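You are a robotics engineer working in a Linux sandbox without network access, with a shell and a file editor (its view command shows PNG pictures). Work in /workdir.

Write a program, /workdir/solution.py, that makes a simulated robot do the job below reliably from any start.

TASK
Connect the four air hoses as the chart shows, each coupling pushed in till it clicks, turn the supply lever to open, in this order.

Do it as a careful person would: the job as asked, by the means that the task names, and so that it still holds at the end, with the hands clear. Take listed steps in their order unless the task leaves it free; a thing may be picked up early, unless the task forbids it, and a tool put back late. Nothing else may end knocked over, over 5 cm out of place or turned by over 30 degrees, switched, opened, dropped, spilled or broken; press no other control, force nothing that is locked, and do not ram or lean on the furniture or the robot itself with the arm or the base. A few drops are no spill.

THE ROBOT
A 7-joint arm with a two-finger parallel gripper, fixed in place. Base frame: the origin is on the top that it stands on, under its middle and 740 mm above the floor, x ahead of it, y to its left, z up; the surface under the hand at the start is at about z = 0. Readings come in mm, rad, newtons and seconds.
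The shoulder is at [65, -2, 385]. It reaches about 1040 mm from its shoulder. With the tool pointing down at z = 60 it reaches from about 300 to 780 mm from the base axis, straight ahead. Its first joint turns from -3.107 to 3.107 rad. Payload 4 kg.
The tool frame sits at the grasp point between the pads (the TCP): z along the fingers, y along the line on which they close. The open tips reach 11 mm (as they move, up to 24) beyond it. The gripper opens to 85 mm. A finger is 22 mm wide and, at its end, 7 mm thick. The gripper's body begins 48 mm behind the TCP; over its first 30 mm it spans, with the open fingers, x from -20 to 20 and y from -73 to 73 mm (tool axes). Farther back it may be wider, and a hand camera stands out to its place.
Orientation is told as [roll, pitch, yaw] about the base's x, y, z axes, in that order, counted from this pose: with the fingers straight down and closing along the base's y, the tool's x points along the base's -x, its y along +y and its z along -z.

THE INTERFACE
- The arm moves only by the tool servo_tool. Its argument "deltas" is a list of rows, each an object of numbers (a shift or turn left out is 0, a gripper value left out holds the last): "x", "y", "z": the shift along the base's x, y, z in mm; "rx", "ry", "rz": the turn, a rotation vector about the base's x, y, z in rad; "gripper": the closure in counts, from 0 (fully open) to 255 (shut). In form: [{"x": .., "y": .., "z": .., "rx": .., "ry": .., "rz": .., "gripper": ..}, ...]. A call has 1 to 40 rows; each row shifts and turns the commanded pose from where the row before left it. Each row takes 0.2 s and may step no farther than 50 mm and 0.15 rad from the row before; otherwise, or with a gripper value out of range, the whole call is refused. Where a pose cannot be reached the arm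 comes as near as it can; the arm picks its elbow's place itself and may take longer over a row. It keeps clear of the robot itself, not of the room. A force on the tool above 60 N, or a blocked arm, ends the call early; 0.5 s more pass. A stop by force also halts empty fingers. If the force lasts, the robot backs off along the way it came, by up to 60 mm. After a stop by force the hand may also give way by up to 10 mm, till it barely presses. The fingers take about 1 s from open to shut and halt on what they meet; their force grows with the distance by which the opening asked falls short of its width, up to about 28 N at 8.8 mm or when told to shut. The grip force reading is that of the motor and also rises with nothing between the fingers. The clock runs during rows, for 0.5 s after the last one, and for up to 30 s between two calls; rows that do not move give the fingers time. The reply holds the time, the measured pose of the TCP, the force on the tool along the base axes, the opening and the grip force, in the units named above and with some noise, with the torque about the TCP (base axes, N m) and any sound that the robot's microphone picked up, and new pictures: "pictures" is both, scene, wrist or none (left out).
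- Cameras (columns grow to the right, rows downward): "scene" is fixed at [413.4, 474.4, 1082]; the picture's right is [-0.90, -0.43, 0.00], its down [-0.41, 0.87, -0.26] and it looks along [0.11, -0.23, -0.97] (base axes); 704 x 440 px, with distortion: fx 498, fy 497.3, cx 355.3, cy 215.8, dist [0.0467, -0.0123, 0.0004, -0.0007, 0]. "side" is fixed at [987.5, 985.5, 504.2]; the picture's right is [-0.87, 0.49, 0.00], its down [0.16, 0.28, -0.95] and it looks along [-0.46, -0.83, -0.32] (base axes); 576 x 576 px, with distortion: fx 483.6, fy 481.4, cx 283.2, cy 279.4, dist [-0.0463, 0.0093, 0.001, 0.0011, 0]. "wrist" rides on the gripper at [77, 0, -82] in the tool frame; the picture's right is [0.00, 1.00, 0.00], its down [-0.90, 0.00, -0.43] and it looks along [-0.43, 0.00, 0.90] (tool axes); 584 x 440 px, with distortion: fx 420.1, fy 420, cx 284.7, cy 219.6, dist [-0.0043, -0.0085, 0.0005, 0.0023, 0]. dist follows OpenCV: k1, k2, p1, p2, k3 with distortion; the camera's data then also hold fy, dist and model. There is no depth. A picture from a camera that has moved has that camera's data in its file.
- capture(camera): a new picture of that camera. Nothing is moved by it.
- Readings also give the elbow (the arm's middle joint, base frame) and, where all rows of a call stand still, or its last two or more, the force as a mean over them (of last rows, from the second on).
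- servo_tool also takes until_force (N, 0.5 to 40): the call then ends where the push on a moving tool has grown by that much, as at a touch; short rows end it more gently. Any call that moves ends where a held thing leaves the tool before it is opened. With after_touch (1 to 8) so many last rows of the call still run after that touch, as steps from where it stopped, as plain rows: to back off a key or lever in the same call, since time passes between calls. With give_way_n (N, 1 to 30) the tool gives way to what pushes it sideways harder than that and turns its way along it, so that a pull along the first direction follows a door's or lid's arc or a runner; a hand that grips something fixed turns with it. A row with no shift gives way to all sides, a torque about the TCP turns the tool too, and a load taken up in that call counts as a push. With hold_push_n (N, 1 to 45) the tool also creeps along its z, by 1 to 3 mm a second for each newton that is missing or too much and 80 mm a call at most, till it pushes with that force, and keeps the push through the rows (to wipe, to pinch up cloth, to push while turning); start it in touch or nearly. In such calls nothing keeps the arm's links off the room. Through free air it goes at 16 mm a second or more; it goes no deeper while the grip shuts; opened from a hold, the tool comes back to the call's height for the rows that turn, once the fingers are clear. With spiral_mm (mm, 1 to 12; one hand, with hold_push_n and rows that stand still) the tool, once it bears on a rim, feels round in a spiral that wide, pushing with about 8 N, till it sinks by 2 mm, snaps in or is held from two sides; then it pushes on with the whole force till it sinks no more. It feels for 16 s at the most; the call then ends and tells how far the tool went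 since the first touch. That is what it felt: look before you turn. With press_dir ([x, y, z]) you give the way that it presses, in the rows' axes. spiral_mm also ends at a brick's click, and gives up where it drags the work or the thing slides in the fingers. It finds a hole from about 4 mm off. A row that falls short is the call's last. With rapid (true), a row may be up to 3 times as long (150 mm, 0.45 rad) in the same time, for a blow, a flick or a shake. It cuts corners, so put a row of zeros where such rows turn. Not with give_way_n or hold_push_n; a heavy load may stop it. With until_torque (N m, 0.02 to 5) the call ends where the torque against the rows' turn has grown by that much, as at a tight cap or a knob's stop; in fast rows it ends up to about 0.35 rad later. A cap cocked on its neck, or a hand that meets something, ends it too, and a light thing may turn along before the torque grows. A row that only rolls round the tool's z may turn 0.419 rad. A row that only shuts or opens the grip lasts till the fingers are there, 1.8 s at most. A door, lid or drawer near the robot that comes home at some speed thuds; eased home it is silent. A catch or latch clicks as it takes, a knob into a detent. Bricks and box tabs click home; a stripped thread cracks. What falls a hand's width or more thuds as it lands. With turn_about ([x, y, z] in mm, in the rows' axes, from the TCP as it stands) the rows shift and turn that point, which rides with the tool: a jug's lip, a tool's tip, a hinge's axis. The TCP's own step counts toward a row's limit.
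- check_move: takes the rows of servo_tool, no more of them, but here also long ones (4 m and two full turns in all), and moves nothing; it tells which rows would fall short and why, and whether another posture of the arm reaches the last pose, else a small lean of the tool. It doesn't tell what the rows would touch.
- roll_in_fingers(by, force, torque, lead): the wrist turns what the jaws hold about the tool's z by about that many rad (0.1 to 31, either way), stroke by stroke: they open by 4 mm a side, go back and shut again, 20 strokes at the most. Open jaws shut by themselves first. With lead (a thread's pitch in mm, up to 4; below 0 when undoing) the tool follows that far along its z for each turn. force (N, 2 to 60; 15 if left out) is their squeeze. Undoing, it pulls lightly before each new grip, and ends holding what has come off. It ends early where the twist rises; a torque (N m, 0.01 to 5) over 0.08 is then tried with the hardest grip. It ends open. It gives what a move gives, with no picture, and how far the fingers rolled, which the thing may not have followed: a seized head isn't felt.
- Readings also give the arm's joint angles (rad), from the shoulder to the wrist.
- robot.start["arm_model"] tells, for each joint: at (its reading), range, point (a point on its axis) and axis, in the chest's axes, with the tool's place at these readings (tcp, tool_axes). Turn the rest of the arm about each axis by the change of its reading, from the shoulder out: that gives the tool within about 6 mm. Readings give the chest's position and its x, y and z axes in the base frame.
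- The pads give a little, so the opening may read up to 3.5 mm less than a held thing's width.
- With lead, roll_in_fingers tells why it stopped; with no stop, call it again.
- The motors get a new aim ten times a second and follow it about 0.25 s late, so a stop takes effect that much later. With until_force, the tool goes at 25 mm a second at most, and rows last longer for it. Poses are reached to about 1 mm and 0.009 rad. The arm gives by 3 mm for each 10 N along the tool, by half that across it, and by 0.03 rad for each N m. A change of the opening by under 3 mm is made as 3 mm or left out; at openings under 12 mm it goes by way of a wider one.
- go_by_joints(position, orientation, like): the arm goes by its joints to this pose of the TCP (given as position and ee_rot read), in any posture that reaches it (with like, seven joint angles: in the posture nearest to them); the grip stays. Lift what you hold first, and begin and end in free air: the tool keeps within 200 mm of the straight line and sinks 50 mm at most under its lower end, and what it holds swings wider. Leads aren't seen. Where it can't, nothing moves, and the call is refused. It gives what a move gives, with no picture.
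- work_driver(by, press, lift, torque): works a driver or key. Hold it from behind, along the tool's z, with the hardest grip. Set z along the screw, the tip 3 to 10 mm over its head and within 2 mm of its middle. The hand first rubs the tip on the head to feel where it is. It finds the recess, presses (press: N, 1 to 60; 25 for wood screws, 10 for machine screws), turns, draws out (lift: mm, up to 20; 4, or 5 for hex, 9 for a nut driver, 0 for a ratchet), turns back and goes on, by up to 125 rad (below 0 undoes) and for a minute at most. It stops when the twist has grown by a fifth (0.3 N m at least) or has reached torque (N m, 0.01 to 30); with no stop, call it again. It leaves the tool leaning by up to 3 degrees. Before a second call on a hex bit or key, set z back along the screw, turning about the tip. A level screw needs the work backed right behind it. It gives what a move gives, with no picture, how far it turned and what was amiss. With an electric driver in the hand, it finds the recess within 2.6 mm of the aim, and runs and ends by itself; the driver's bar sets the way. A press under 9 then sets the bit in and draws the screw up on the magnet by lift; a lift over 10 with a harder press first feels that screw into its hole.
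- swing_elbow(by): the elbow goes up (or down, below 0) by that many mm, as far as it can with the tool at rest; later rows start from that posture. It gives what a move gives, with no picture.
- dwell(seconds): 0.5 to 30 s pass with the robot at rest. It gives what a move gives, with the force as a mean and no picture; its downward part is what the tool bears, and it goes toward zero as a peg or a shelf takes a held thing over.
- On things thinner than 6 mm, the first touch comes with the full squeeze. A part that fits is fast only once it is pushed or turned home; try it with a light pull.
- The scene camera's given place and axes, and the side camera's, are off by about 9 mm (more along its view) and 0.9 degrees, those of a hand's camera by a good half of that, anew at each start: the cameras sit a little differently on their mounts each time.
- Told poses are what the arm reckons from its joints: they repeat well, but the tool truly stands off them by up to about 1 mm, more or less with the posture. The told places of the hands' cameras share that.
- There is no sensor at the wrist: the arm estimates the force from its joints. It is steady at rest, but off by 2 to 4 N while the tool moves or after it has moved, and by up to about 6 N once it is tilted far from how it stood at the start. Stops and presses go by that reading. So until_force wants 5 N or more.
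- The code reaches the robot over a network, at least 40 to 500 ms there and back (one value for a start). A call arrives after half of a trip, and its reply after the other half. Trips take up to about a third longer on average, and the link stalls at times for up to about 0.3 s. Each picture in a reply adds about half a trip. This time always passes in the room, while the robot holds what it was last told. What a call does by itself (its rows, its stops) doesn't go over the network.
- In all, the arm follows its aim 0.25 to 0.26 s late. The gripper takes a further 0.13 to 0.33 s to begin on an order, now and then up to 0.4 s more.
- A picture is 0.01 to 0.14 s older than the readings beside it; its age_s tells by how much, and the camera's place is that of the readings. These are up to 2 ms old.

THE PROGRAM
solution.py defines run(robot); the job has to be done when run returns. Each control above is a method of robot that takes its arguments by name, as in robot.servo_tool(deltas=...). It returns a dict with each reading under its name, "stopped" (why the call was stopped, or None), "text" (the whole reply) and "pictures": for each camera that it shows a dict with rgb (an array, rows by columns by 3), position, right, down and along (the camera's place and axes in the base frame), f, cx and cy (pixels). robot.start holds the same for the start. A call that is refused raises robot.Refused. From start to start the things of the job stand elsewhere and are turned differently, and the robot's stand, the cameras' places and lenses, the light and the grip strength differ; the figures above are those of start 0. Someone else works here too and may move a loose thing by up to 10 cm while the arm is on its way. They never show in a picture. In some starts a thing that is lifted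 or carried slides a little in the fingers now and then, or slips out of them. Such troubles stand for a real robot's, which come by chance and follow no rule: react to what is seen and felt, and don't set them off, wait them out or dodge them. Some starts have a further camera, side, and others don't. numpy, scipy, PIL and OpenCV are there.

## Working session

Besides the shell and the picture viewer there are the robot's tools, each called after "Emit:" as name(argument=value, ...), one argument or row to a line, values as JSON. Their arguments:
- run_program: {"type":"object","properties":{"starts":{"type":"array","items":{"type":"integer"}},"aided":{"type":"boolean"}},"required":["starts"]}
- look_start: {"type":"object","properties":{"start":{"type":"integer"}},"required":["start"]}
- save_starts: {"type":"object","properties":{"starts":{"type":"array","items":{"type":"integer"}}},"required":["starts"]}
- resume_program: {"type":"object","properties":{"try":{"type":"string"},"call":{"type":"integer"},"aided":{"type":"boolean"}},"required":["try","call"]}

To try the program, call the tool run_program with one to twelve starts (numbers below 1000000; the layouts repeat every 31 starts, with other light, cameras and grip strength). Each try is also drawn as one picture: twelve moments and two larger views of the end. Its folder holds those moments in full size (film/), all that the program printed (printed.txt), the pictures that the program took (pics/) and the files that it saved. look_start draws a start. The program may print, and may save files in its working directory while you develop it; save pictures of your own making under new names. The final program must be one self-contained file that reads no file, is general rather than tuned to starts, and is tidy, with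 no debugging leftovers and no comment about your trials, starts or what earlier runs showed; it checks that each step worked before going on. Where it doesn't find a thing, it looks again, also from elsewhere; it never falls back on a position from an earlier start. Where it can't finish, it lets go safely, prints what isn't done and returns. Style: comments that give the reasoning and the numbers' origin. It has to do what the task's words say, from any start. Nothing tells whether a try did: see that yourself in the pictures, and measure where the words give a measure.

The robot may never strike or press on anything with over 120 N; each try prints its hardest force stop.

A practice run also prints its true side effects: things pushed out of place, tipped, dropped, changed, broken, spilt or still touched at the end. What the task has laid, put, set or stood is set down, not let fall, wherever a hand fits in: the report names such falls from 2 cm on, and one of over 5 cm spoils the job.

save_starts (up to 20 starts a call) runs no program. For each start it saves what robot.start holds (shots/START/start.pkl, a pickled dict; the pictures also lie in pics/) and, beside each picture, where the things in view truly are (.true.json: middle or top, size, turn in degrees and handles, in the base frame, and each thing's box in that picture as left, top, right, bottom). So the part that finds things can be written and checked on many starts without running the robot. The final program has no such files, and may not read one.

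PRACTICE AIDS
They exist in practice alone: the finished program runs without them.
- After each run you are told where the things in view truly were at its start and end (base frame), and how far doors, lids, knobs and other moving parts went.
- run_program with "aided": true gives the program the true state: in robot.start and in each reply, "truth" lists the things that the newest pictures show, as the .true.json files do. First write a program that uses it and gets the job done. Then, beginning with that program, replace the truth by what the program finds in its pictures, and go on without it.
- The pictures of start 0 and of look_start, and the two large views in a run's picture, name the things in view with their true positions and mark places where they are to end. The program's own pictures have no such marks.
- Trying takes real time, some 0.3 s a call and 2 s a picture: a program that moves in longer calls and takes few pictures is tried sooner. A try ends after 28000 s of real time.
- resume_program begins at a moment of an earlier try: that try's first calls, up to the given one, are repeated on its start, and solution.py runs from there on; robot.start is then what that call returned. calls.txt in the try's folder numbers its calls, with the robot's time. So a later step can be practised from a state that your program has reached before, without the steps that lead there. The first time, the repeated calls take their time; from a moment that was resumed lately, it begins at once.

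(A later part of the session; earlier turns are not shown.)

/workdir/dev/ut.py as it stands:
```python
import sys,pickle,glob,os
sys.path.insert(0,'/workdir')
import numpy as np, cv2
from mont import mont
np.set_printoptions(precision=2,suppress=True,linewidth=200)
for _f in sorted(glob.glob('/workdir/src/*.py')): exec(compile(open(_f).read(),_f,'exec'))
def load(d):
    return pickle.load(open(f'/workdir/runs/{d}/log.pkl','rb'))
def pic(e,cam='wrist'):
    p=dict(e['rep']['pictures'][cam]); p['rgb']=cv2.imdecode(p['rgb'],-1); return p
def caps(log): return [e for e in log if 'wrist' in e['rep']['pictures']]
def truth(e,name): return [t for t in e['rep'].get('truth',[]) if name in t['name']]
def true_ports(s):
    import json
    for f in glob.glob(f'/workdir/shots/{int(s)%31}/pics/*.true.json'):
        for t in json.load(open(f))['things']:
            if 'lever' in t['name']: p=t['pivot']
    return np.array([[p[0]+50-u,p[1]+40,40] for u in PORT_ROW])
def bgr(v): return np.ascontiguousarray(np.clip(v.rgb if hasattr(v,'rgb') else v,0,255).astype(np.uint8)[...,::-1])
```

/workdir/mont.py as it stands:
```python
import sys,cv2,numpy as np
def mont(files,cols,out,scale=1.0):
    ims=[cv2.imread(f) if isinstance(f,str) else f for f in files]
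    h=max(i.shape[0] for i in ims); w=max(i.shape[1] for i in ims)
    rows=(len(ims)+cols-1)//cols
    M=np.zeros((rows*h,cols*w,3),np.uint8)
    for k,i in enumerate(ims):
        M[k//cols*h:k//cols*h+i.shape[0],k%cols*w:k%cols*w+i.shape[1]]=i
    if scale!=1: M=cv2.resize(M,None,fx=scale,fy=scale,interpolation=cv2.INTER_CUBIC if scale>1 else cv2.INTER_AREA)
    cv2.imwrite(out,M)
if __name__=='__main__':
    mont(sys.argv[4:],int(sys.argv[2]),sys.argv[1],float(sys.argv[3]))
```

Emit:
run_program(
  starts=[53,23,24,25,28,29,30,40,46,48,50,52],
)

```text
start 53: the program ran to its end; ended at 985 s after 587 calls; force stops 0; side effects: none; picture: runs/024_start53/film.png
truly, at the start (base frame, mm): blue air hose middle [543.0, 43.0, 5.0]; blue hose coupling middle [750.0, 93.0, 7.0], turned -81.0 degrees; blue hose coupling middle [335.0, 5.0, 7.0], turned -85.0 degrees; black air hose middle [494.0, 53.0, 3.0]; black hose coupling middle [701.0, 13.0, 7.0], turned -99.0 degrees; black hose coupling middle [284.0, 62.0, 7.0], turned -84.0 degrees; red air hose middle [344.0, 203.0, 3.0]; red hose coupling middle [549.0, 262.0, 7.0], turned -75.0 degrees; red hose coupling middle [139.0, 149.0, 7.0], turned -75.0 degrees; yellow air hose middle [359.0, 90.0, 3.0]; yellow hose coupling middle [571.0, 100.0, 7.0], turned -91.0 degrees; yellow hose coupling middle [148.0, 68.0, 7.0], turned -86.0 degrees; supply lever middle [421.0, -80.0, 108.0], turned to 0.0 degrees (shut 0.0, open 90.0)
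truly, at the end (base frame, mm): blue air hose middle [607.0, 48.0, 30.0]; blue hose coupling middle [507.0, -30.0, 40.0], turned 179.0 degrees; blue hose coupling middle [630.0, -30.0, 40.0], turned -180.0 degrees; black air hose middle [547.0, 64.0, 18.0]; black hose coupling middle [670.0, -30.0, 40.0], turned -179.0 degrees; black hose coupling middle [431.0, -30.0, 40.0], turned 0.0 degrees; red air hose middle [368.0, 72.0, 25.0]; red hose coupling middle [469.0, -30.0, 40.0], turned -179.0 degrees; red hose coupling middle [270.0, -30.0, 40.0], turned 0.0 degrees; yellow air hose middle [309.0, 76.0, 21.0]; yellow hose coupling middle [393.0, -30.0, 40.0], turned -179.0 degrees; yellow hose coupling middle [230.0, -30.0, 40.0], turned 0.0 degrees; supply lever middle [400.0, -59.0, 108.0], turned to 90.0 degrees (shut 0.0, open 90.0); piping chart middle [813.0, -187.0, 133.0], turned -172.0 degrees
truly, parts that move: supply lever turns from 0 (shut) to 90 (open) degrees: 0 at the start, 0 to 90 on the way, 90 at the end
All four hoses are connected as the chart shows, and the supply is open.
real 1786 cpu 26

start 23: the program ran to its end; ended at 817 s after 443 calls; force stops 0; side effects: none; picture: runs/024_start23/film.png
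truly, at the start (base frame, mm): blue air hose middle [650.0, 167.0, 4.0]; blue hose coupling middle [856.0, 111.0, 7.0], turned -105.0 degrees; blue hose coupling middle [444.0, 218.0, 7.0], turned -107.0 degrees; black air hose middle [449.0, 158.0, 3.0]; black hose coupling middle [660.0, 138.0, 7.0], turned -94.0 degrees; black hose coupling middle [237.0, 169.0, 7.0], turned -92.0 degrees; red air hose middle [598.0, 317.0, 3.0]; red hose coupling middle [807.0, 279.0, 7.0], turned -101.0 degrees; red hose coupling middle [390.0, 359.0, 7.0], turned -101.0 degrees; yellow air hose middle [589.0, 211.0, 3.0]; yellow hose coupling middle [802.0, 217.0, 7.0], turned -88.0 degrees; yellow hose coupling middle [377.0, 202.0, 7.0], turned -89.0 degrees; supply lever middle [521.0, 20.0, 108.0], turned to 0.0 degrees (shut 0.0, open 90.0)
truly, at the end (base frame, mm): blue air hose middle [662.0, 175.0, 19.0]; blue hose coupling middle [730.0, 70.0, 40.0], turned -179.0 degrees; blue hose coupling middle [607.0, 70.0, 40.0], turned 1.0 degrees; black air hose middle [655.0, 162.0, 27.0]; black hose coupling middle [531.0, 70.0, 40.0], turned 180.0 degrees; black hose coupling middle [770.0, 70.0, 40.0], turned -179.0 degrees; red air hose middle [472.0, 170.0, 20.0]; red hose coupling middle [569.0, 70.0, 40.0], turned -179.0 degrees; red hose coupling middle [370.0, 70.0, 40.0], turned 0.0 degrees; yellow air hose middle [417.0, 171.0, 26.0]; yellow hose coupling middle [330.0, 70.0, 40.0], turned 180.0 degrees; yellow hose coupling middle [493.0, 69.0, 40.0], turned -180.0 degrees; supply lever middle [500.0, 41.0, 108.0], turned to 90.0 degrees (shut 0.0, open 90.0)
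truly, parts that move: supply lever turns from 0 (shut) to 90 (open) degrees: 0 at the start, 0 to 90 on the way, 90 at the end
All four hoses are connected as the chart shows, and the supply is open.
real 1486 cpu 26

start 24: the program ran to its end; ended at 617 s after 412 calls; force stops 0; side effects: none; picture: runs/024_start24/film.png
truly, at the start (base frame, mm): blue air hose middle [370.0, 291.0, 3.0]; blue hose coupling middle [581.0, 274.0, 7.0], turned -95.0 degrees; blue hose coupling middle [158.0, 312.0, 7.0], turned -95.0 degrees; black air hose middle [541.0, 190.0, 5.0]; black hose coupling middle [750.0, 225.0, 7.0], turned -82.0 degrees; black hose coupling middle [335.0, 138.0, 7.0], turned -76.0 degrees; red air hose middle [496.0, 337.0, 3.0]; red hose coupling middle [708.0, 357.0, 7.0], turned -85.0 degrees; red hose coupling middle [284.0, 321.0, 7.0], turned -85.0 degrees; yellow air hose middle [394.0, 179.0, 3.0]; yellow hose coupling middle [602.0, 141.0, 7.0], turned -99.0 degrees; yellow hose coupling middle [185.0, 181.0, 7.0], turned -80.0 degrees; supply lever middle [471.0, 70.0, 108.0], turned to 0.0 degrees (shut 0.0, open 90.0)
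truly, at the end (base frame, mm): blue air hose middle [646.0, 158.0, 23.0]; blue hose coupling middle [557.0, 120.0, 40.0], turned 1.0 degrees; blue hose coupling middle [680.0, 120.0, 41.0], turned 177.0 degrees; black air hose middle [602.0, 212.0, 24.0]; black hose coupling middle [481.0, 119.0, 40.0], turned 180.0 degrees; black hose coupling middle [720.0, 119.0, 40.0], turned -179.0 degrees; red air hose middle [418.0, 221.0, 22.0]; red hose coupling middle [519.0, 119.0, 40.0], turned -180.0 degrees; red hose coupling middle [320.0, 119.0, 40.0], turned 0.0 degrees; yellow air hose middle [364.0, 223.0, 22.0]; yellow hose coupling middle [443.0, 119.0, 40.0], turned 0.0 degrees; yellow hose coupling middle [280.0, 120.0, 40.0], turned -179.0 degrees; supply lever middle [450.0, 91.0, 108.0], turned to 90.0 degrees (shut 0.0, open 90.0)
truly, parts that move: supply lever turns from 0 (shut) to 90 (open) degrees: 0 at the start, 0 to 90 on the way, 90 at the end
All four hoses are connected as the chart shows, and the supply is open.
real 1190 cpu 21

start 25: the program ran to its end; ended at 747 s after 423 calls; force stops 0; side effects: none; picture: runs/024_start25/film.png
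truly, at the start (base frame, mm): blue air hose middle [396.0, 269.0, 3.0]; blue hose coupling middle [605.0, 308.0, 7.0], turned -80.0 degrees; blue hose coupling middle [187.0, 234.0, 7.0], turned -80.0 degrees; black air hose middle [420.0, 171.0, 3.0]; black hose coupling middle [632.0, 172.0, 7.0], turned -89.0 degrees; black hose coupling middle [208.0, 166.0, 7.0], turned -89.0 degrees; red air hose middle [478.0, 353.0, 3.0]; red hose coupling middle [689.0, 322.0, 7.0], turned -99.0 degrees; red hose coupling middle [269.0, 387.0, 7.0], turned -99.0 degrees; yellow air hose middle [583.0, 241.0, 3.0]; yellow hose coupling middle [796.0, 248.0, 7.0], turned -88.0 degrees; yellow hose coupling middle [371.0, 230.0, 7.0], turned -88.0 degrees; supply lever middle [471.0, 70.0, 108.0], turned to 0.0 degrees (shut 0.0, open 90.0)
truly, at the end (base frame, mm): blue air hose middle [649.0, 191.0, 35.0]; blue hose coupling middle [557.0, 119.0, 40.0], turned 1.0 degrees; blue hose coupling middle [680.0, 119.0, 40.0], turned -179.0 degrees; black air hose middle [600.0, 213.0, 18.0]; black hose coupling middle [720.0, 119.0, 40.0], turned -178.0 degrees; black hose coupling middle [481.0, 119.0, 40.0], turned 0.0 degrees; red air hose middle [417.0, 222.0, 24.0]; red hose coupling middle [519.0, 120.0, 40.0], turned -179.0 degrees; red hose coupling middle [320.0, 120.0, 40.0], turned 1.0 degrees; yellow air hose middle [360.0, 226.0, 21.0]; yellow hose coupling middle [443.0, 119.0, 40.0], turned 180.0 degrees; yellow hose coupling middle [280.0, 120.0, 40.0], turned 0.0 degrees; supply lever middle [450.0, 91.0, 108.0], turned to 90.0 degrees (shut 0.0, open 90.0)
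truly, parts that move: supply lever turns from 0 (shut) to 90 (open) degrees: 0 at the start, 0 to 90 on the way, 90 at the end
All four hoses are connected as the chart shows, and the supply is open.
real 1368 cpu 20

start 28: the program ran to its end; ended at 664 s after 429 calls; force stops 0; side effects: none; picture: runs/024_start28/film.png
truly, at the start (base frame, mm): blue air hose middle [395.0, 122.0, 3.0]; blue hose coupling middle [607.0, 124.0, 7.0], turned -90.0 degrees; blue hose coupling middle [182.0, 124.0, 7.0], turned -90.0 degrees; black air hose middle [590.0, 91.0, 3.0]; black hose coupling middle [801.0, 116.0, 7.0], turned -83.0 degrees; black hose coupling middle [380.0, 62.0, 7.0], turned -83.0 degrees; red air hose middle [475.0, 255.0, 3.0]; red hose coupling middle [687.0, 269.0, 7.0], turned -87.0 degrees; red hose coupling middle [263.0, 244.0, 7.0], turned -87.0 degrees; yellow air hose middle [434.0, 193.0, 3.0]; yellow hose coupling middle [646.0, 179.0, 7.0], turned -93.0 degrees; yellow hose coupling middle [222.0, 203.0, 7.0], turned -93.0 degrees; supply lever middle [471.0, 20.0, 108.0], turned to 0.0 degrees (shut 0.0, open 90.0)
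truly, at the end (base frame, mm): blue air hose middle [648.0, 148.0, 43.0]; blue hose coupling middle [557.0, 69.0, 40.0], turned 0.0 degrees; blue hose coupling middle [680.0, 69.0, 40.0], turned 180.0 degrees; black air hose middle [599.0, 161.0, 20.0]; black hose coupling middle [720.0, 69.0, 40.0], turned 0.0 degrees; black hose coupling middle [481.0, 69.0, 40.0], turned 0.0 degrees; red air hose middle [421.0, 173.0, 28.0]; red hose coupling middle [519.0, 69.0, 40.0], turned 1.0 degrees; red hose coupling middle [320.0, 69.0, 40.0], turned 180.0 degrees; yellow air hose middle [373.0, 113.0, 17.0]; yellow hose coupling middle [280.0, 70.0, 40.0], turned 179.0 degrees; yellow hose coupling middle [443.0, 69.0, 40.0], turned 0.0 degrees; supply lever middle [450.0, 41.0, 108.0], turned to 90.0 degrees (shut 0.0, open 90.0)
truly, parts that move: supply lever turns from 0 (shut) to 90 (open) degrees: 0 at the start, 0 to 90 on the way, 90 at the end
All four hoses are connected as the chart shows, and the supply is open.
real 1170 cpu 24

start 29: the program ran to its end; ended at 1405 s after 843 calls; force stops 1, the hardest at 72 N; side effects: none; picture: runs/024_start29/film.png
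truly, at the start (base frame, mm): blue air hose middle [380.0, 272.0, 3.0]; blue hose coupling middle [590.0, 249.0, 7.0], turned -92.0 degrees; blue hose coupling middle [171.0, 309.0, 7.0], turned -97.0 degrees; black air hose middle [361.0, 89.0, 4.0]; black hose coupling middle [569.0, 122.0, 7.0], turned -78.0 degrees; black hose coupling middle [150.0, 60.0, 7.0], turned -80.0 degrees; red air hose middle [417.0, 271.0, 6.0]; red hose coupling middle [627.0, 260.0, 7.0], turned -103.0 degrees; red hose coupling middle [214.0, 225.0, 7.0], turned 117.0 degrees; yellow air hose middle [466.0, 105.0, 3.0]; yellow hose coupling middle [678.0, 106.0, 7.0], turned -84.0 degrees; yellow hose coupling middle [254.0, 102.0, 7.0], turned -89.0 degrees; supply lever middle [421.0, 20.0, 108.0], turned to 0.0 degrees (shut 0.0, open 90.0)
truly, at the end (base frame, mm): blue air hose middle [542.0, 175.0, 23.0]; blue hose coupling middle [630.0, 70.0, 40.0], turned 3.0 degrees; blue hose coupling middle [506.0, 72.0, 40.0], turned -176.0 degrees; black air hose middle [530.0, 163.0, 31.0]; black hose coupling middle [669.0, 71.0, 40.0], turned -178.0 degrees; black hose coupling middle [431.0, 70.0, 40.0], turned -177.0 degrees; red air hose middle [370.0, 173.0, 23.0]; red hose coupling middle [469.0, 70.0, 40.0], turned 2.0 degrees; red hose coupling middle [270.0, 70.0, 40.0], turned -180.0 degrees; yellow air hose middle [318.0, 176.0, 26.0]; yellow hose coupling middle [393.0, 70.0, 39.0], turned 8.0 degrees; yellow hose coupling middle [230.0, 70.0, 40.0], turned 180.0 degrees; supply lever middle [400.0, 41.0, 108.0], turned to 90.0 degrees (shut 0.0, open 90.0)
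truly, parts that move: supply lever turns from 0 (shut) to 90 (open) degrees: 0 at the start, 0 to 90 on the way, 90 at the end
All four hoses are connected as the chart shows, and the supply is open.
real 2437 cpu 51

start 30: the program ran to its end; ended at 71 s after 88 calls; force stops 0; side effects: none; picture: runs/024_start30/film.png
truly, at the start (base frame, mm): blue air hose middle [461.0, 313.0, 3.0]; blue hose coupling middle [671.0, 283.0, 7.0], turned -98.0 degrees; blue hose coupling middle [252.0, 349.0, 7.0], turned -98.0 degrees; black air hose middle [657.0, 153.0, 5.0]; black hose coupling middle [869.0, 144.0, 7.0], turned -89.0 degrees; black hose coupling middle [445.0, 170.0, 7.0], turned -96.0 degrees; red air hose middle [549.0, 349.0, 4.0]; red hose coupling middle [760.0, 379.0, 7.0], turned -84.0 degrees; red hose coupling middle [341.0, 308.0, 7.0], turned -79.0 degrees; yellow air hose middle [642.0, 182.0, 3.0]; yellow hose coupling middle [849.0, 221.0, 7.0], turned -87.0 degrees; yellow hose coupling middle [438.0, 125.0, 7.0], turned -80.0 degrees; supply lever middle [521.0, 70.0, 108.0], turned to 0.0 degrees (shut 0.0, open 90.0)
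truly, at the end (base frame, mm): blue air hose middle [461.0, 313.0, 3.0]; blue hose coupling middle [671.0, 283.0, 7.0], turned -98.0 degrees; blue hose coupling middle [252.0, 349.0, 7.0], turned -98.0 degrees; black air hose middle [657.0, 153.0, 5.0]; black hose coupling middle [869.0, 144.0, 7.0], turned -89.0 degrees; black hose coupling middle [445.0, 170.0, 7.0], turned -96.0 degrees; red air hose middle [549.0, 349.0, 4.0]; red hose coupling middle [760.0, 379.0, 7.0], turned -84.0 degrees; red hose coupling middle [341.0, 308.0, 7.0], turned -79.0 degrees; yellow air hose middle [642.0, 182.0, 3.0]; yellow hose coupling middle [849.0, 221.0, 7.0], turned -87.0 degrees; yellow hose coupling middle [438.0, 125.0, 7.0], turned -80.0 degrees; supply lever middle [521.0, 70.0, 108.0], turned to 0.0 degrees (shut 0.0, open 90.0)
truly, parts that move: supply lever turns from 0 (shut) to 90 (open) degrees: 0 at the start, 0 to 0 on the way, 0 at the end
Stopped: the ports were not found. Not done: port DOWN, port UP, port 1, port 2, port 3, port 4, port OUT, port IN, the supply lever.
real 131 cpu 1

start 40: the program ran to its end; ended at 665 s after 434 calls; force stops 0; side effects: none; picture: runs/024_start40/film.png
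truly, at the start (base frame, mm): blue air hose middle [559.0, 105.0, 3.0]; blue hose coupling middle [772.0, 118.0, 7.0], turned -87.0 degrees; blue hose coupling middle [347.0, 95.0, 7.0], turned -88.0 degrees; black air hose middle [349.0, 152.0, 4.0]; black hose coupling middle [548.0, 77.0, 7.0], turned -120.0 degrees; black hose coupling middle [145.0, 212.0, 7.0], turned -106.0 degrees; red air hose middle [409.0, 306.0, 3.0]; red hose coupling middle [622.0, 303.0, 7.0], turned -91.0 degrees; red hose coupling middle [197.0, 314.0, 7.0], turned -91.0 degrees; yellow air hose middle [474.0, 169.0, 4.0]; yellow hose coupling middle [686.0, 170.0, 7.0], turned -89.0 degrees; yellow hose coupling middle [262.0, 157.0, 7.0], turned -89.0 degrees; supply lever middle [421.0, 20.0, 108.0], turned to 0.0 degrees (shut 0.0, open 90.0)
truly, at the end (base frame, mm): blue air hose middle [567.0, 179.0, 21.0]; blue hose coupling middle [507.0, 69.0, 40.0], turned 180.0 degrees; blue hose coupling middle [630.0, 69.0, 40.0], turned 3.0 degrees; black air hose middle [551.0, 167.0, 27.0]; black hose coupling middle [431.0, 70.0, 40.0], turned 0.0 degrees; black hose coupling middle [670.0, 69.0, 40.0], turned -1.0 degrees; red air hose middle [368.0, 172.0, 25.0]; red hose coupling middle [469.0, 69.0, 40.0], turned 179.0 degrees; red hose coupling middle [270.0, 69.0, 40.0], turned 0.0 degrees; yellow air hose middle [310.0, 175.0, 21.0]; yellow hose coupling middle [393.0, 69.0, 40.0], turned -1.0 degrees; yellow hose coupling middle [230.0, 70.0, 40.0], turned 0.0 degrees; supply lever middle [400.0, 41.0, 108.0], turned to 90.0 degrees (shut 0.0, open 90.0)
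truly, parts that move: supply lever turns from 0 (shut) to 90 (open) degrees: 0 at the start, 0 to 90 on the way, 90 at the end
All four hoses are connected as the chart shows, and the supply is open.
real 1197 cpu 22

start 46: the program ran to its end; ended at 754 s after 437 calls; force stops 0; side effects: none; picture: runs/024_start46/film.png
truly, at the start (base frame, mm): blue air hose middle [391.0, 196.0, 3.0]; blue hose coupling middle [600.0, 234.0, 7.0], turned -82.0 degrees; blue hose coupling middle [182.0, 157.0, 7.0], turned -79.0 degrees; black air hose middle [596.0, 114.0, 3.0]; black hose coupling middle [803.0, 161.0, 7.0], turned -77.0 degrees; black hose coupling middle [389.0, 62.0, 7.0], turned -77.0 degrees; red air hose middle [562.0, 255.0, 3.0]; red hose coupling middle [774.0, 244.0, 7.0], turned -94.0 degrees; red hose coupling middle [349.0, 265.0, 7.0], turned -93.0 degrees; yellow air hose middle [497.0, 163.0, 3.0]; yellow hose coupling middle [706.0, 203.0, 7.0], turned -79.0 degrees; yellow hose coupling middle [289.0, 120.0, 7.0], turned -79.0 degrees; supply lever middle [471.0, 20.0, 108.0], turned to 0.0 degrees (shut 0.0, open 90.0)
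truly, at the end (base frame, mm): blue air hose middle [648.0, 108.0, 20.0]; blue hose coupling middle [557.0, 70.0, 40.0], turned 1.0 degrees; blue hose coupling middle [680.0, 70.0, 40.0], turned 179.0 degrees; black air hose middle [598.0, 166.0, 28.0]; black hose coupling middle [720.0, 70.0, 40.0], turned 180.0 degrees; black hose coupling middle [481.0, 70.0, 40.0], turned 0.0 degrees; red air hose middle [419.0, 170.0, 20.0]; red hose coupling middle [519.0, 70.0, 40.0], turned 180.0 degrees; red hose coupling middle [320.0, 70.0, 40.0], turned 0.0 degrees; yellow air hose middle [360.0, 176.0, 22.0]; yellow hose coupling middle [443.0, 70.0, 40.0], turned -180.0 degrees; yellow hose coupling middle [280.0, 70.0, 40.0], turned 0.0 degrees; supply lever middle [450.0, 41.0, 108.0], turned to 90.0 degrees (shut 0.0, open 90.0)
truly, parts that move: supply lever turns from 0 (shut) to 90 (open) degrees: 0 at the start, 0 to 90 on the way, 90 at the end
All four hoses are connected as the chart shows, and the supply is open.
real 1351 cpu 21

start 48: the program ran to its end; ended at 624 s after 367 calls; force stops 0; side effects: none; picture: runs/024_start48/film.png
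truly, at the start (base frame, mm): blue air hose middle [454.0, 74.0, 3.0]; blue hose coupling middle [662.0, 119.0, 7.0], turned -78.0 degrees; blue hose coupling middle [247.0, 31.0, 7.0], turned -77.0 degrees; black air hose middle [614.0, 40.0, 5.0]; black hose coupling middle [823.0, 56.0, 7.0], turned -97.0 degrees; black hose coupling middle [412.0, -20.0, 7.0], turned -71.0 degrees; red air hose middle [537.0, 187.0, 3.0]; red hose coupling middle [750.0, 193.0, 7.0], turned -89.0 degrees; red hose coupling middle [325.0, 185.0, 7.0], turned -89.0 degrees; yellow air hose middle [551.0, 25.0, 4.0]; yellow hose coupling middle [759.0, -17.0, 7.0], turned 82.0 degrees; yellow hose coupling middle [341.0, 41.0, 7.0], turned -89.0 degrees; supply lever middle [521.0, -80.0, 108.0], turned to 0.0 degrees (shut 0.0, open 90.0)
truly, at the end (base frame, mm): blue air hose middle [666.0, 78.0, 21.0]; blue hose coupling middle [730.0, -31.0, 40.0], turned -179.0 degrees; blue hose coupling middle [607.0, -31.0, 40.0], turned 0.0 degrees; black air hose middle [650.0, 64.0, 29.0]; black hose coupling middle [531.0, -31.0, 40.0], turned -180.0 degrees; black hose coupling middle [770.0, -31.0, 40.0], turned 180.0 degrees; red air hose middle [468.0, 71.0, 20.0]; red hose coupling middle [569.0, -31.0, 40.0], turned -180.0 degrees; red hose coupling middle [370.0, -31.0, 40.0], turned 0.0 degrees; yellow air hose middle [410.0, 76.0, 22.0]; yellow hose coupling middle [493.0, -30.0, 40.0], turned 179.0 degrees; yellow hose coupling middle [330.0, -31.0, 40.0], turned 0.0 degrees; supply lever middle [500.0, -59.0, 108.0], turned to 90.0 degrees (shut 0.0, open 90.0)
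truly, parts that move: supply lever turns from 0 (shut) to 90 (open) degrees: 0 at the start, 0 to 90 on the way, 90 at the end
All four hoses are connected as the chart shows, and the supply is open.
real 1097 cpu 18

start 50: the program ran to its end; ended at 717 s after 443 calls; force stops 0; side effects: none; picture: runs/024_start50/film.png
truly, at the start (base frame, mm): blue air hose middle [539.0, 240.0, 3.0]; blue hose coupling middle [751.0, 228.0, 7.0], turned -94.0 degrees; blue hose coupling middle [327.0, 255.0, 7.0], turned -94.0 degrees; black air hose middle [591.0, 110.0, 3.0]; black hose coupling middle [803.0, 134.0, 7.0], turned -83.0 degrees; black hose coupling middle [381.0, 81.0, 7.0], turned -83.0 degrees; red air hose middle [523.0, 311.0, 3.0]; red hose coupling middle [735.0, 329.0, 7.0], turned -86.0 degrees; red hose coupling middle [311.0, 297.0, 7.0], turned -86.0 degrees; yellow air hose middle [562.0, 194.0, 3.0]; yellow hose coupling middle [775.0, 190.0, 7.0], turned -91.0 degrees; yellow hose coupling middle [350.0, 194.0, 7.0], turned -91.0 degrees; supply lever middle [571.0, 20.0, 108.0], turned to 0.0 degrees (shut 0.0, open 90.0)
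truly, at the end (base frame, mm): blue air hose middle [719.0, 179.0, 24.0]; blue hose coupling middle [780.0, 69.0, 40.0], turned 1.0 degrees; blue hose coupling middle [657.0, 69.0, 40.0], turned -179.0 degrees; black air hose middle [698.0, 167.0, 30.0]; black hose coupling middle [581.0, 69.0, 40.0], turned -180.0 degrees; black hose coupling middle [820.0, 70.0, 40.0], turned 2.0 degrees; red air hose middle [518.0, 171.0, 20.0]; red hose coupling middle [619.0, 69.0, 40.0], turned -180.0 degrees; red hose coupling middle [420.0, 69.0, 40.0], turned 0.0 degrees; yellow air hose middle [459.0, 176.0, 22.0]; yellow hose coupling middle [543.0, 69.0, 40.0], turned 180.0 degrees; yellow hose coupling middle [380.0, 69.0, 40.0], turned -1.0 degrees; supply lever middle [550.0, 41.0, 108.0], turned to 90.0 degrees (shut 0.0, open 90.0)
truly, parts that move: supply lever turns from 0 (shut) to 90 (open) degrees: 0 at the start, 0 to 90 on the way, 90 at the end
All four hoses are connected as the chart shows, and the supply is open.
real 1276 cpu 25

start 52: the program ran to its end; ended at 588 s after 414 calls; force stops 0; side effects: none; picture: runs/024_start52/film.png
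truly, at the start (base frame, mm): blue air hose middle [593.0, 140.0, 3.0]; blue hose coupling middle [804.0, 118.0, 7.0], turned -96.0 degrees; blue hose coupling middle [382.0, 165.0, 7.0], turned -96.0 degrees; black air hose middle [541.0, 71.0, 5.0]; black hose coupling middle [750.0, 77.0, 7.0], turned -99.0 degrees; black hose coupling middle [336.0, 20.0, 7.0], turned -74.0 degrees; red air hose middle [385.0, 231.0, 3.0]; red hose coupling middle [596.0, 257.0, 7.0], turned -83.0 degrees; red hose coupling middle [174.0, 208.0, 7.0], turned -83.0 degrees; yellow air hose middle [409.0, 82.0, 3.0]; yellow hose coupling middle [612.0, 19.0, 7.0], turned -108.0 degrees; yellow hose coupling middle [203.0, 134.0, 7.0], turned -105.0 degrees; supply lever middle [471.0, -30.0, 108.0], turned to 0.0 degrees (shut 0.0, open 90.0)
truly, at the end (base frame, mm): blue air hose middle [619.0, 129.0, 23.0]; blue hose coupling middle [680.0, 19.0, 40.0], turned 1.0 degrees; blue hose coupling middle [557.0, 19.0, 40.0], turned -179.0 degrees; black air hose middle [603.0, 116.0, 30.0]; black hose coupling middle [720.0, 19.0, 40.0], turned -180.0 degrees; black hose coupling middle [481.0, 19.0, 40.0], turned 180.0 degrees; red air hose middle [419.0, 122.0, 28.0]; red hose coupling middle [519.0, 19.0, 40.0], turned -180.0 degrees; red hose coupling middle [320.0, 19.0, 40.0], turned -1.0 degrees; yellow air hose middle [363.0, 124.0, 25.0]; yellow hose coupling middle [443.0, 19.0, 40.0], turned -1.0 degrees; yellow hose coupling middle [280.0, 19.0, 40.0], turned -180.0 degrees; supply lever middle [450.0, -9.0, 108.0], turned to 90.0 degrees (shut 0.0, open 90.0)
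truly, parts that move: supply lever turns from 0 (shut) to 90 (open) degrees: 0 at the start, 0 to 90 on the way, 90 at the end
All four hoses are connected as the chart shows, and the supply is open.
real 1068 cpu 22
```

```bash
cd /workdir/dev; python sm.py 024; cat sh.py calls.py pl.py; ls ../runs/024_start30/pics | head -5
```

```text
23 | 38:Y~ 64:K~ 92:B2 126:B~ 150:B1 186:Y7 214:R6 !miss !miss 255:R3 !miss !miss 300:K4 334:K~ 360:Y5 395:K0
24 | 38:B~ 62:K~ 84:Y~ 107:Y7 143:Y5 175:R6 208:R3 243:K4 278:K0 314:B2 345:B1 !miss !miss !miss
25 | <he arm was blocked (f@1> 41:B~ 65:Y~ 89:K0 122:K4 152:R3 185:Y7 218:R~ 240:Y5 !miss !miss 282:R6 315:B2 343:B1 !miss !miss !miss !miss !miss
28 | 39:B~ 67:R~ 90:Y~ 115:K~ !conf 127:K~ 149:K0 184:K4 216:Y7 243:Y5 278:R3 314:R6 349:B2 376:B1
29 | 44:R~ 67:K~ !take <the force on the tool@75> 88:B~ 111:K~ !take <the force on the tool@119> 132:B~ 155:B~ 181:R~ 204:K~ !take <the force on the tool@214> 227:R~ 250:B1 !miss 289:B2 !miss 328:R~ 354:R~ 376:R~ 398:R3 433:R6 !miss 472:Y~ !take <the force on the tool@480> 488:Y~ !take <the force on the tool@495> 507:K~ 535:K~ 557:K~ 582:K4 612:K0 647:Y~ <the force on the tool@657> 667:Y~ 696:Y5 !miss !miss !miss !miss !miss !miss !miss !miss !miss !miss !sway !sway !sway !sway 798:Y7 !chk2=29.75
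30 | <he arm was blocked (f@1> <he arm was blocked (f@4> <he arm was blocked; t@7> <he arm was blocked (f@10> <he arm was blocked (f@13> <the arm was blocked (@17> <he arm was blocked (f@19> <he arm was blocked (f@22> <he arm was blocked (f@25> <the arm was blocked (@29> <he arm was blocked (f@31> <he arm was blocked (f@34> <he arm was blocked (f@37> <he arm was blocked (f@40> <he arm was blocked (f@43> <he arm was blocked (u@46> <he arm was blocked (u@49> <he arm was blocked (u@52> <the arm was blocked (@56> <he arm was blocked (u@58> <the arm was blocked (@62> <he arm was blocked (u@64> <he arm was blocked (u@67> <the arm was blocked (@71> <he arm was blocked (u@73> <he arm was blocked (u@76> <the arm was blocked (@80> <the arm was blocked (@82>
40 | 38:Y~ 60:K~ 89:B~ 113:B1 150:B~ 175:B2 210:Y5 238:Y7 271:K4 !miss 309:K0 347:R6 381:R3
46 | 38:B~ 62:Y~ 83:K~ 106:R6 138:R3 172:Y5 !miss !miss 218:Y7 252:B2 281:B1 !miss 324:K~ 355:K4 387:K0
48 | 39:K~ 63:Y~ 86:B1 120:B2 153:R3 187:R6 221:Y7 252:Y5 !sway 287:K4 320:K0
50 | 38:B~ 61:Y~ 82:K~ 103:B2 137:B~ 154:B1 185:K0 !miss 224:K~ 248:R6 279:R3 313:Y5 345:Y7 378:K~ 399:K4
52 | 39:B~ 63:K~ 87:Y~ 110:Y7 142:Y~ 163:Y5 195:B2 224:B1 262:K0 298:K4 !miss 334:R3 369:R6
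53 | 39:Y~ 64:B~ 88:B~ 113:K4 152:K0 180:B2 214:B1 256:Y5 289:Y7 !miss !miss !miss !miss !miss !miss !miss !miss !miss !miss !miss !carry 406:Y~ 437:Y7 471:R3 504:R~ 531:R6 !miss !miss
from ut import *
# sh.py RUN cols n n n ... : montage of the pictures of these calls
log=load(sys.argv[1]); ims=[]
for e in log:
    if str(e['n']) in sys.argv[4:]:
        for c in e['rep']['pictures']:
            im=bgr(pic(e,c)['rgb']); cv2.putText(im,str(e['n']),(5,20),0,.7,(0,255,255),2); ims.append(im)
mont(ims,int(sys.argv[2]),'/workdir/v/a.png',float(sys.argv[3]))
from ut import *
log=load(sys.argv[1]); a,b=int(sys.argv[2]),int(sys.argv[3])
for e in log:
    if a<=e['n']<=b:
        r=e['rep']; st='/'.join(x for x in e['stack'] if x not in('send','<genexpr>','move','run','look','<module>','main'))[:40]
        if 'position' in r:
            d=e['args'].get('deltas',[]); tot=np.round([sum(x.get(k,0) for x in d) for k in 'xyz'],1)
            print(e['n'],st,r['time_s'],len(d),tot,r['position'],r['ee_rot'],'F',r['wrist_force'],'w',r['gripper_width'],r['finger_force'],r.get('heard',''),r['stopped'] or '',[v for k,v in r.items() if 'reach' in k] or '', r['joint angles'] if len(sys.argv)>4 else '')
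        else: print(e['n'],st,e['name'],r['text'][:150])
from ut import *
# pl.py cols run:n,n,n ... montage of the plan pictures
ims=[]
for a in sys.argv[2:]:
    r,ns=a.split(':'); r=r.replace('_','_start')
    fs=sorted(glob.glob(f'/workdir/runs/{r}/plan*.png')) if ns=='*' else [f'/workdir/runs/{r}/plan{int(n):03d}.png' for n in ns.split(',')]
    ims+=[cv2.imread(f)[:,80:1030] for f in fs]
c=int(sys.argv[1]); mont(ims,c,'/workdir/v/a.png',min(1,1.9/c))
000_scene.json
000_scene.png
000_side.json
000_side.png
000_wrist.json
```

```bash
cd /workdir/dev && python calls.py 024_start30 1 12 j; python calls.py 024_start25 1 8 j; python - <<'EOF'
from ut import *
import pickle
for s in (30,25):
    d=pickle.load(open(f'/workdir/shots/{s}/start.pkl','rb'))
    print(s,{k:v for k,v in d.items() if k in('position','ee_rot','joint angles','elbow')})
    e=load(f'024_start{s}')[0]; print(e['args'], e['rep']['text'])
for s in range(31):
    d=pickle.load(open(f'/workdir/shots/{s}/start.pkl','rb'))
    print(s,*[v for k,v in d.items() if k in('position','ee_rot','joint angles','elbow')])
EOF
```

```text
1 straighten/find_station/_run_code 3.4 0 [0 0 0] [317.5, -79.4, 524.2] [0.091, -0.303, 0.549] F [-0.5, 2.7, -0.7] w 85.1 0.1  the arm was blocked (forearm on something outside); the commanded pose is now the measured one  [-1.761, -0.241, -0.785, 1.656, -0.48, 1.73, -1.642]
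2 straighten/find_station 4.3 1 [0. 0. 0.] [317.6, -79.4, 524.2] [0.089, -0.304, 0.548] F [-0.1, 1.9, -0.3] w 85.1 0.0    [-1.761, -0.241, -0.785, 1.656, -0.48, 1.73, -1.642]
3 find_station/_run_code capture taken
4 straighten/find_station/_run_code 6.1 0 [0 0 0] [320.2, -88.0, 522.6] [0.06, -0.293, 0.56] F [-0.9, 0.4, -0.3] w 85.1 0.1  the arm was blocked (forearm on something outside); the commanded pose is now the measured one  [-1.744, -0.237, -0.778, 1.656, -0.464, 1.698, -1.641]
5 straighten/find_station 7.0 1 [0. 0. 0.] [320.2, -87.8, 522.6] [0.059, -0.293, 0.562] F [-1.2, 0.6, -0.2] w 85.1 0.1    [-1.742, -0.237, -0.778, 1.656, -0.464, 1.698, -1.639]
6 find_station/_run_code capture taken
7 straighten/find_station/_run_code 8.8 0 [0 0 0] [310.3, -85.6, 520.8] [0.073, -0.279, 0.577] F [-0.6, 1.3, -0.8] w 85.1 0.1  the arm was blocked; the commanded pose is now the measured one  [-1.73, -0.239, -0.759, 1.663, -0.449, 1.719, -1.614]
8 straighten/find_station 9.7 1 [0. 0. 0.] [310.3, -85.5, 520.8] [0.073, -0.279, 0.577] F [-0.6, 1.3, -0.8] w 85.1 0.1    [-1.73, -0.239, -0.759, 1.662, -0.447, 1.719, -1.614]
9 find_station/_run_code capture taken
10 straighten/find_station/_run_code 11.0 0 [0 0 0] [310.6, -85.4, 520.9] [0.073, -0.28, 0.579] F [-0.9, 0.5, -0.6] w 85.1 0.1  the arm was blocked (forearm on something outside); the commanded pose is now the measured one  [-1.728, -0.239, -0.759, 1.662, -0.447, 1.717, -1.616]
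11 straighten/find_station 11.9 1 [0. 0. 0.] [310.5, -85.4, 520.8] [0.073, -0.28, 0.579] F [-0.9, 0.4, -0.6] w 85.1 0.0    [-1.728, -0.239, -0.759, 1.662, -0.447, 1.717, -1.614]
12 find_station/_run_code capture taken
1 straighten/find_station/_run_code 4.3 0 [0 0 0] [298.8, -10.5, 484.3] [0.344, -0.349, 0.553] F [0.3, 1.6, -0.1] w 85.3 0.0  the arm was blocked (forearm on something outside); the commanded pose is now the measured one  [-1.58, -0.166, -0.773, 1.819, -0.51, 1.726, -1.703]
2 straighten/find_station 5.5 1 [0. 0. 0.] [298.7, -10.4, 484.4] [0.346, -0.347, 0.552] F [0.7, 1.7, -0.1] w 85.3 0.0    [-1.581, -0.166, -0.773, 1.819, -0.51, 1.728, -1.705]
3 find_station/_run_code capture taken
4 straighten/find_station/_run_code 14.4 0 [0 0 0] [380.0, 235.4, 380.2] [0.004, -0.335, -1.569] F [-0.1, -0.6, 1.6] w 85.3 0.1    [0.948, 0.405, 0.201, 1.492, 0.168, 1.482, 0.787]
5 straighten/find_station 15.5 1 [0. 0. 0.] [380.1, 235.3, 380.4] [0.005, -0.333, -1.569] F [0.0, -0.6, 1.4] w 85.3 0.0    [0.948, 0.403, 0.202, 1.492, 0.168, 1.482, 0.787]
6 find_station/_run_code capture taken
7 look_at/find_station 18.5 7 [  88.   -81.7 -206.1] [468.1, 154.0, 173.9] [-0.003, -0.501, -0.789] F [0.4, -0.9, 0.8] w 85.3 0.1    [0.885, 0.646, 0.253, 2.014, 0.698, 0.56, 1.059]
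8 look_at/find_station capture taken
30 {'position': [455.1, -37.2, 429.3], 'ee_rot': [0.0, -0.002, 0.002], 'joint angles': [-2.386, -0.764, -1.349, 1.52, -0.759, 1.759, -2.199], 'elbow': [267.9, 210.1, 683.9]}
{'position': [500.0, 235.8151704618679, 380.72920595277316], 'orientation': [0.0, -0.3316125578789224, -1.5707963267948966], 'like': [0.6530013895936413, 0.4, 0.0, 1.5, 0.0, 1.2, 0.917794937201255]} time_s: 3.4
position: [317.5, -79.4, 524.2]
ee_rot: [0.091, -0.303, 0.549]
wrist_force: [-0.5, 2.7, -0.7]
wrist_torque: [-0.33, -0.1, 0.09]
gripper_width: 85.1
finger_force: 0.1
joint angles: [-1.761, -0.241, -0.785, 1.656, -0.48, 1.73, -1.642]
elbow: [72.9, 104.0, 792.0]
the forearm leant on something, up to 65 N
chest position: [0.0, -0.2, 384.7]
chest axes: [[1.0, -0.0001, 0.0001], [0.0001, 1.0, -0.0002], [-0.0001, 0.0002, 1.0]]
hardest press of base, trunk or arm so far: 63 N
stops so far: 1
stopped: the arm was blocked (forearm on something outside); the commanded pose is now the measured one
25 {'position': [449.0, -43.5, 398.3], 'ee_rot': [-0.001, 0.0, -0.002], 'joint angles': [-2.372, -0.716, -1.454, 1.614, -0.71, 1.614, -2.224], 'elbow': [254.0, 203.0, 698.1]}
{'position': [500.0, 235.8151704618679, 380.72920595277316], 'orientation': [0.0, -0.3316125578789224, -1.5707963267948966], 'like': [0.6530013895936413, 0.4, 0.0, 1.5, 0.0, 1.2, 0.917794937201255]} time_s: 4.3
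position: [298.8, -10.5, 484.3]
ee_rot: [0.344, -0.349, 0.553]
wrist_force: [0.3, 1.6, -0.1]
wrist_torque: [-0.48, -0.28, -0.07]
gripper_width: 85.3
finger_force: 0.0
joint angles: [-1.58, -0.166, -0.773, 1.819, -0.51, 1.726, -1.703]
elbow: [52.9, 74.2, 798.9]
the forearm leant on something, up to 27 N
chest position: [-0.0, -0.1, 384.8]
chest axes: [[1.0, 0.0, 0.0], [0.0, 1.0, -0.0001], [0.0, 0.0001, 1.0]]
stops so far: 1
stopped: the arm was blocked (forearm on something outside); the commanded pose is now the measured one
0 [196.2, 415.8, 379.0] [0.0, 0.0, 0.0] [1.208, 0.335, -0.061, 1.539, 0.021, 1.267, 1.871] [114.0, 127.2, 782.1]
1 [201.2, 379.9, 367.5] [0.0, 0.0, 0.0] [1.138, 0.274, -0.096, 1.669, 0.028, 1.203, 1.901] [112.1, 99.9, 789.9]
2 [395.6, 181.4, 404.6] [0.0, -0.002, 0.0] [-0.115, 0.269, -0.782, 1.635, 0.195, 1.316, 2.442] [165.9, -18.8, 792.2]
3 [513.0, 130.2, 386.8] [-0.003, -0.002, 0.007] [-0.232, 0.543, -0.864, 1.386, 0.414, 1.4, 2.519] [266.0, -56.1, 748.0]
4 [297.8, 395.4, 392.7] [0.0, 0.0, 0.0] [0.998, 0.38, -0.044, 1.428, 0.016, 1.335, 2.1] [149.0, 128.0, 775.8]
5 [321.8, 307.8, 386.6] [0.0, 0.0, 0.0] [0.771, 0.257, -0.117, 1.627, 0.031, 1.26, 2.248] [140.0, 70.0, 791.9]
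6 [378.7, -260.4, 441.0] [0.0, -0.001, -0.002] [-0.515, 0.237, 0.229, 1.475, -0.056, 1.435, -2.398] [144.9, -53.8, 792.9]
7 [483.4, 178.5, 411.5] [0.0, 0.0, 0.0] [-0.033, 0.447, -0.681, 1.37, 0.279, 1.422, 2.501] [237.9, -12.9, 766.1]
8 [313.3, 301.2, 411.3] [0.0, 0.0, 0.0] [0.805, 0.215, -0.08, 1.599, 0.017, 1.328, 2.253] [126.1, 60.1, 796.2]
9 [428.8, -72.7, 446.1] [-0.002, 0.002, 0.0] [0.607, 0.208, 1.005, 1.583, -0.176, 1.449, -2.731] [141.1, 45.9, 795.0]
10 [296.1, 351.5, 397.6] [0.0, 0.0, 0.0] [0.939, 0.29, -0.051, 1.541, 0.016, 1.309, 2.15] [135.0, 94.1, 788.0]
11 [423.2, -179.7, 382.5] [0.0, 0.0, 0.0] [0.038, 0.284, 0.66, 1.653, -0.182, 1.265, -2.485] [181.9, -2.1, 788.0]
12 [421.5, 15.0, 429.1] [-0.002, 0.0, 0.0] [2.131, -0.674, 1.351, 1.674, 0.658, 1.627, 2.344] [206.0, -212.9, 717.0]
13 [382.3, 172.5, 418.0] [0.0, 0.0, 0.0] [-0.134, 0.211, -0.763, 1.646, 0.148, 1.344, 2.491] [142.0, -18.1, 796.9]
14 [440.5, -107.0, 370.5] [0.0, -0.002, 0.0] [0.529, 0.367, 1.107, 1.721, -0.342, 1.267, -2.485] [199.0, 70.8, 776.2]
15 [455.2, 114.9, 467.9] [0.0, 0.0, 0.002] [-0.326, 0.347, -0.888, 1.368, 0.267, 1.55, 2.606] [189.0, -52.0, 782.0]
16 [303.1, 346.2, 432.8] [0.002, 0.0, 0.0] [0.955, 0.269, 0.0, 1.456, -0.002, 1.415, 2.187] [129.1, 88.1, 789.9]
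17 [469.3, 44.5, 424.8] [0.0, 0.002, 0.0] [-0.567, 0.4, -0.993, 1.487, 0.335, 1.438, 2.709] [190.0, -91.9, 774.1]
18 [445.2, 311.6, 403.6] [0.002, 0.0, 0.0] [0.59, 0.463, -0.147, 1.271, 0.065, 1.412, 2.41] [218.1, 98.9, 762.0]
19 [501.1, -70.3, 413.4] [0.0, 0.0, 0.0] [0.433, 0.415, 0.906, 1.449, -0.326, 1.435, -2.667] [221.0, 66.0, 768.0]
20 [486.4, 94.4, 340.5] [0.0, 0.0, 0.0] [-0.346, 0.499, -0.852, 1.606, 0.393, 1.218, 2.559] [243.0, -74.1, 757.0]
21 [449.9, -95.4, 441.0] [0.0, 0.0, 0.0] [0.002, 0.215, 0.314, 1.508, -0.066, 1.428, -2.827] [151.9, -5.0, 795.0]
22 [388.5, -246.0, 468.2] [0.0, 0.0, 0.0] [-0.368, 0.232, 0.367, 1.403, -0.082, 1.52, -2.41] [150.1, -41.0, 794.0]
23 [246.7, 387.9, 439.4] [0.0, 0.0, 0.0] [1.079, 0.288, -0.054, 1.408, 0.016, 1.445, 2.007] [120.8, 103.0, 788.1]
24 [288.8, 316.4, 391.2] [0.0, 0.0, -0.002] [0.897, 0.22, -0.054, 1.66, 0.012, 1.264, 2.185] [121.0, 68.0, 796.0]
25 [449.0, -43.5, 398.3] [-0.001, 0.0, -0.002] [-2.372, -0.716, -1.454, 1.614, -0.71, 1.614, -2.224] [254.0, 203.0, 698.1]
26 [282.7, 361.8, 383.2] [0.0, 0.0, -0.002] [0.965, 0.305, -0.07, 1.571, 0.023, 1.269, 2.103] [136.0, 100.0, 786.1]
27 [220.0, 404.0, 444.3] [0.0, 0.0, 0.0] [1.365, 0.293, 0.244, 1.391, -0.07, 1.464, 2.018] [91.0, 119.1, 787.0]
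28 [341.4, 308.6, 444.0] [0.002, 0.0, -0.002] [0.791, 0.255, -0.051, 1.44, 0.012, 1.445, 2.299] [138.0, 71.0, 791.9]
29 [254.1, 383.2, 419.7] [0.0, 0.0, 0.0] [1.058, 0.293, -0.058, 1.466, 0.017, 1.382, 2.026] [123.7, 103.2, 788.0]
30 [455.1, -37.2, 429.3] [0.0, -0.002, 0.002] [-2.386, -0.764, -1.349, 1.52, -0.759, 1.759, -2.199] [267.9, 210.1, 683.9]
```

View /workdir/runs/024_start30/film.png

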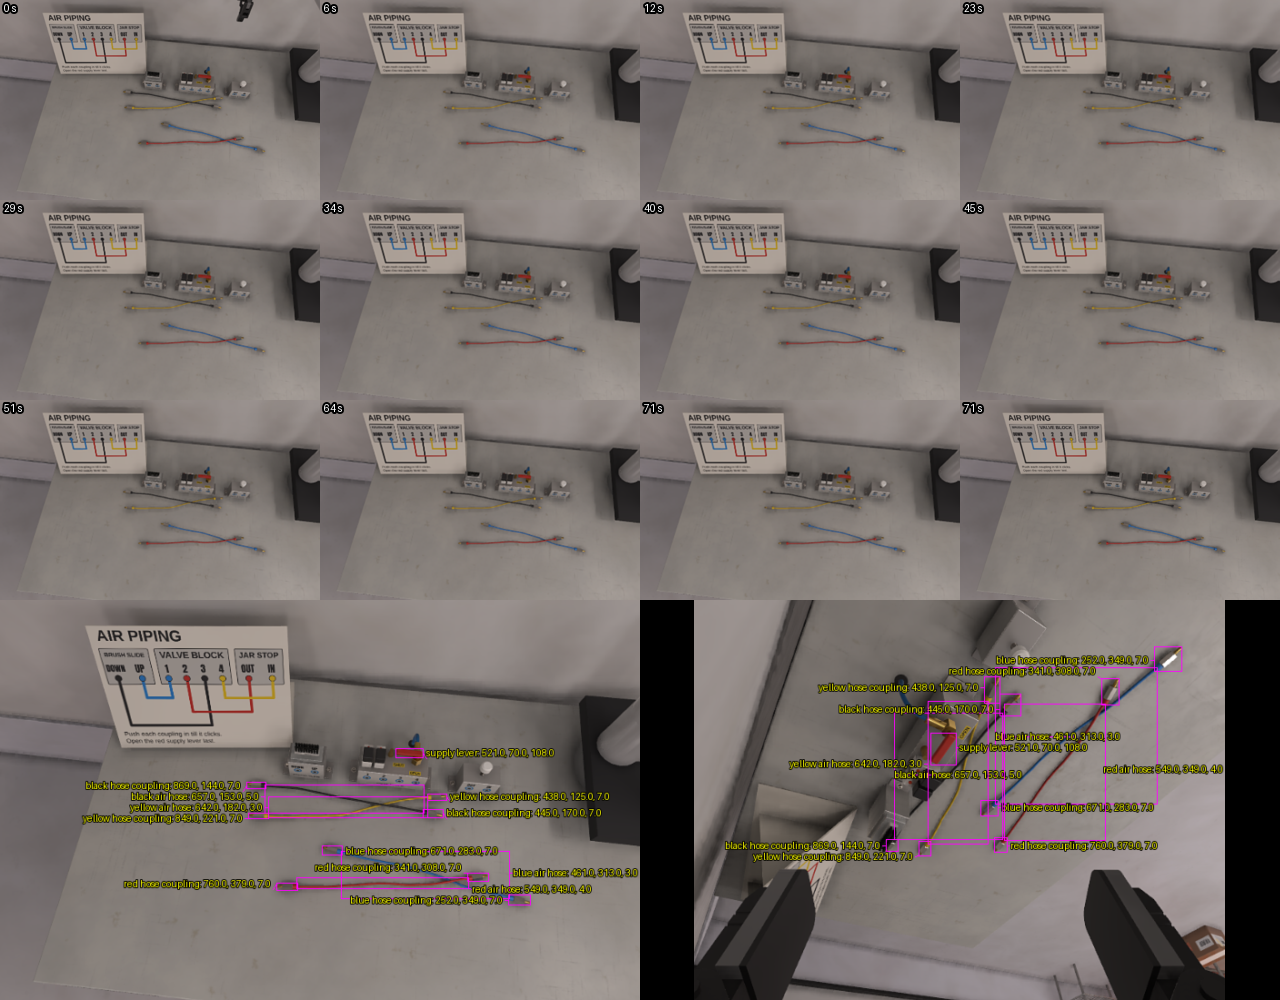

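```bash
cd /workdir/dev && cat > t14.py <<'EOF'
import pickle,numpy as np
from scipy.spatial.transform import Rotation as R
np.set_printoptions(precision=0,suppress=True,linewidth=200)
def fk(m,q):
    J=m['joints']; pts=[np.array(j['point'],float) for j in J]+[np.array(m['tcp'],float)]; ax=[np.array(j['axis'],float) for j in J]
    for i,j in enumerate(J):
        r=R.from_rotvec(ax[i]*(q[i]-j['at']))
        for k in range(i+1,8):
            pts[k]=pts[i]+r.apply(pts[k]-pts[i])
            if k<7: ax[k]=r.apply(ax[k])
    return np.array(pts)+[0,0,385]
if __name__=='__main__':
  for s in (0,31,62,1,32,2,33):
    d=pickle.load(open(f'/workdir/shots/{s}/start.pkl','rb')); print(s,d['position'],d['joint angles'])
  print(d['arm_model'])
  for s in range(31):
    d=pickle.load(open(f'/workdir/shots/{s}/start.pkl','rb')); m=d['arm_model']; q0=np.array(d['joint angles'])
    q1=np.array([0.75,0.55,0.15,1.25,0.2,1.5,1.0])
    out=[]
    for pre in (0,1):
        q=q0.copy()
        if pre: q[0]+=max(0,np.radians(45)-np.arctan2(*d['position'][1::-1]))
        P=np.array([fk(m,q+(q1-q)*t) for t in np.linspace(0,1,40)])
        out.append(P[:,3:,1].min(0))
    print(s,fk(m,q0)[3:,1],*out)
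EOF
python t14.py
```

```text
0 [196.2, 415.8, 379.0] [1.208, 0.335, -0.061, 1.539, 0.021, 1.267, 1.871]
31 [509.7, 173.5, 464.9] [-0.031, 0.497, -0.726, 1.133, 0.323, 1.62, 2.525]
62 [326.6, 323.6, 448.2] [0.841, 0.258, -0.051, 1.421, 0.012, 1.463, 2.25]
1 [201.2, 379.9, 367.5] [1.138, 0.274, -0.096, 1.669, 0.028, 1.203, 1.901]
32 [489.9, -86.7, 340.4] [0.415, 0.466, 0.916, 1.644, -0.387, 1.227, -2.557]
2 [395.6, 181.4, 404.6] [-0.115, 0.269, -0.782, 1.635, 0.195, 1.316, 2.442]
33 [508.6, -190.3, 381.3] [0.052, 0.508, 0.754, 1.381, -0.346, 1.388, -2.443]
{'at': [0.05219, 0.50807, 0.75381, 1.37986, -0.3454, 1.38736, -2.44276], 'range': [[-3.05433, 3.05433], [-2.19911, 2.19911], [-3.05433, 3.05433], [0.03491, 2.53073], [-3.05433, 3.05433], [-2.04204, 2.04204], [-3.05433, 3.05433]], 'point': [[60.0, 0.0, -128.3], [60.3, -5.4, 0.0], [162.8, -6.4, 183.8], [268.6, 3.8, 365.5], [428.9, -123.4, 325.3], [508.6, -190.4, 306.0], [508.7, -190.3, 138.6]], 'axis': [[0.0, 0.0, 1.0], [-0.0522, 0.9986, 0.0], [-0.4859, -0.0254, -0.8737], [0.5591, 0.7593, -0.333], [-0.7518, 0.6337, 0.1825], [0.6445, 0.7646, -0.0001], [0.0001, 0.0, 1.0]], 'slides': [False, False, False, False, False, False, False], 'tcp': [508.7, -190.3, -3.5], 'tool_axes': [[-1.0, 0.0016, 0.0001], [0.0016, 1.0, 0.0], [-0.0001, 0.0, -1.0]]}Traceback (most recent call last):
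  File "/workdir/dev/t14.py", line 23, in <module>
    P=np.array([fk(m,q+(q1-q)*t) for t in np.linspace(0,1,40)])
                ~~^^^^^^^^^^^^^^
  File "/workdir/dev/t14.py", line 5, in fk
    J=m['joints']; pts=[np.array(j['point'],float) for j in J]+[np.array(m['tcp'],float)]; ax=[np.array(j['axis'],float) for j in J]
      ~^^^^^^^^^^
KeyError: 'joints'
```

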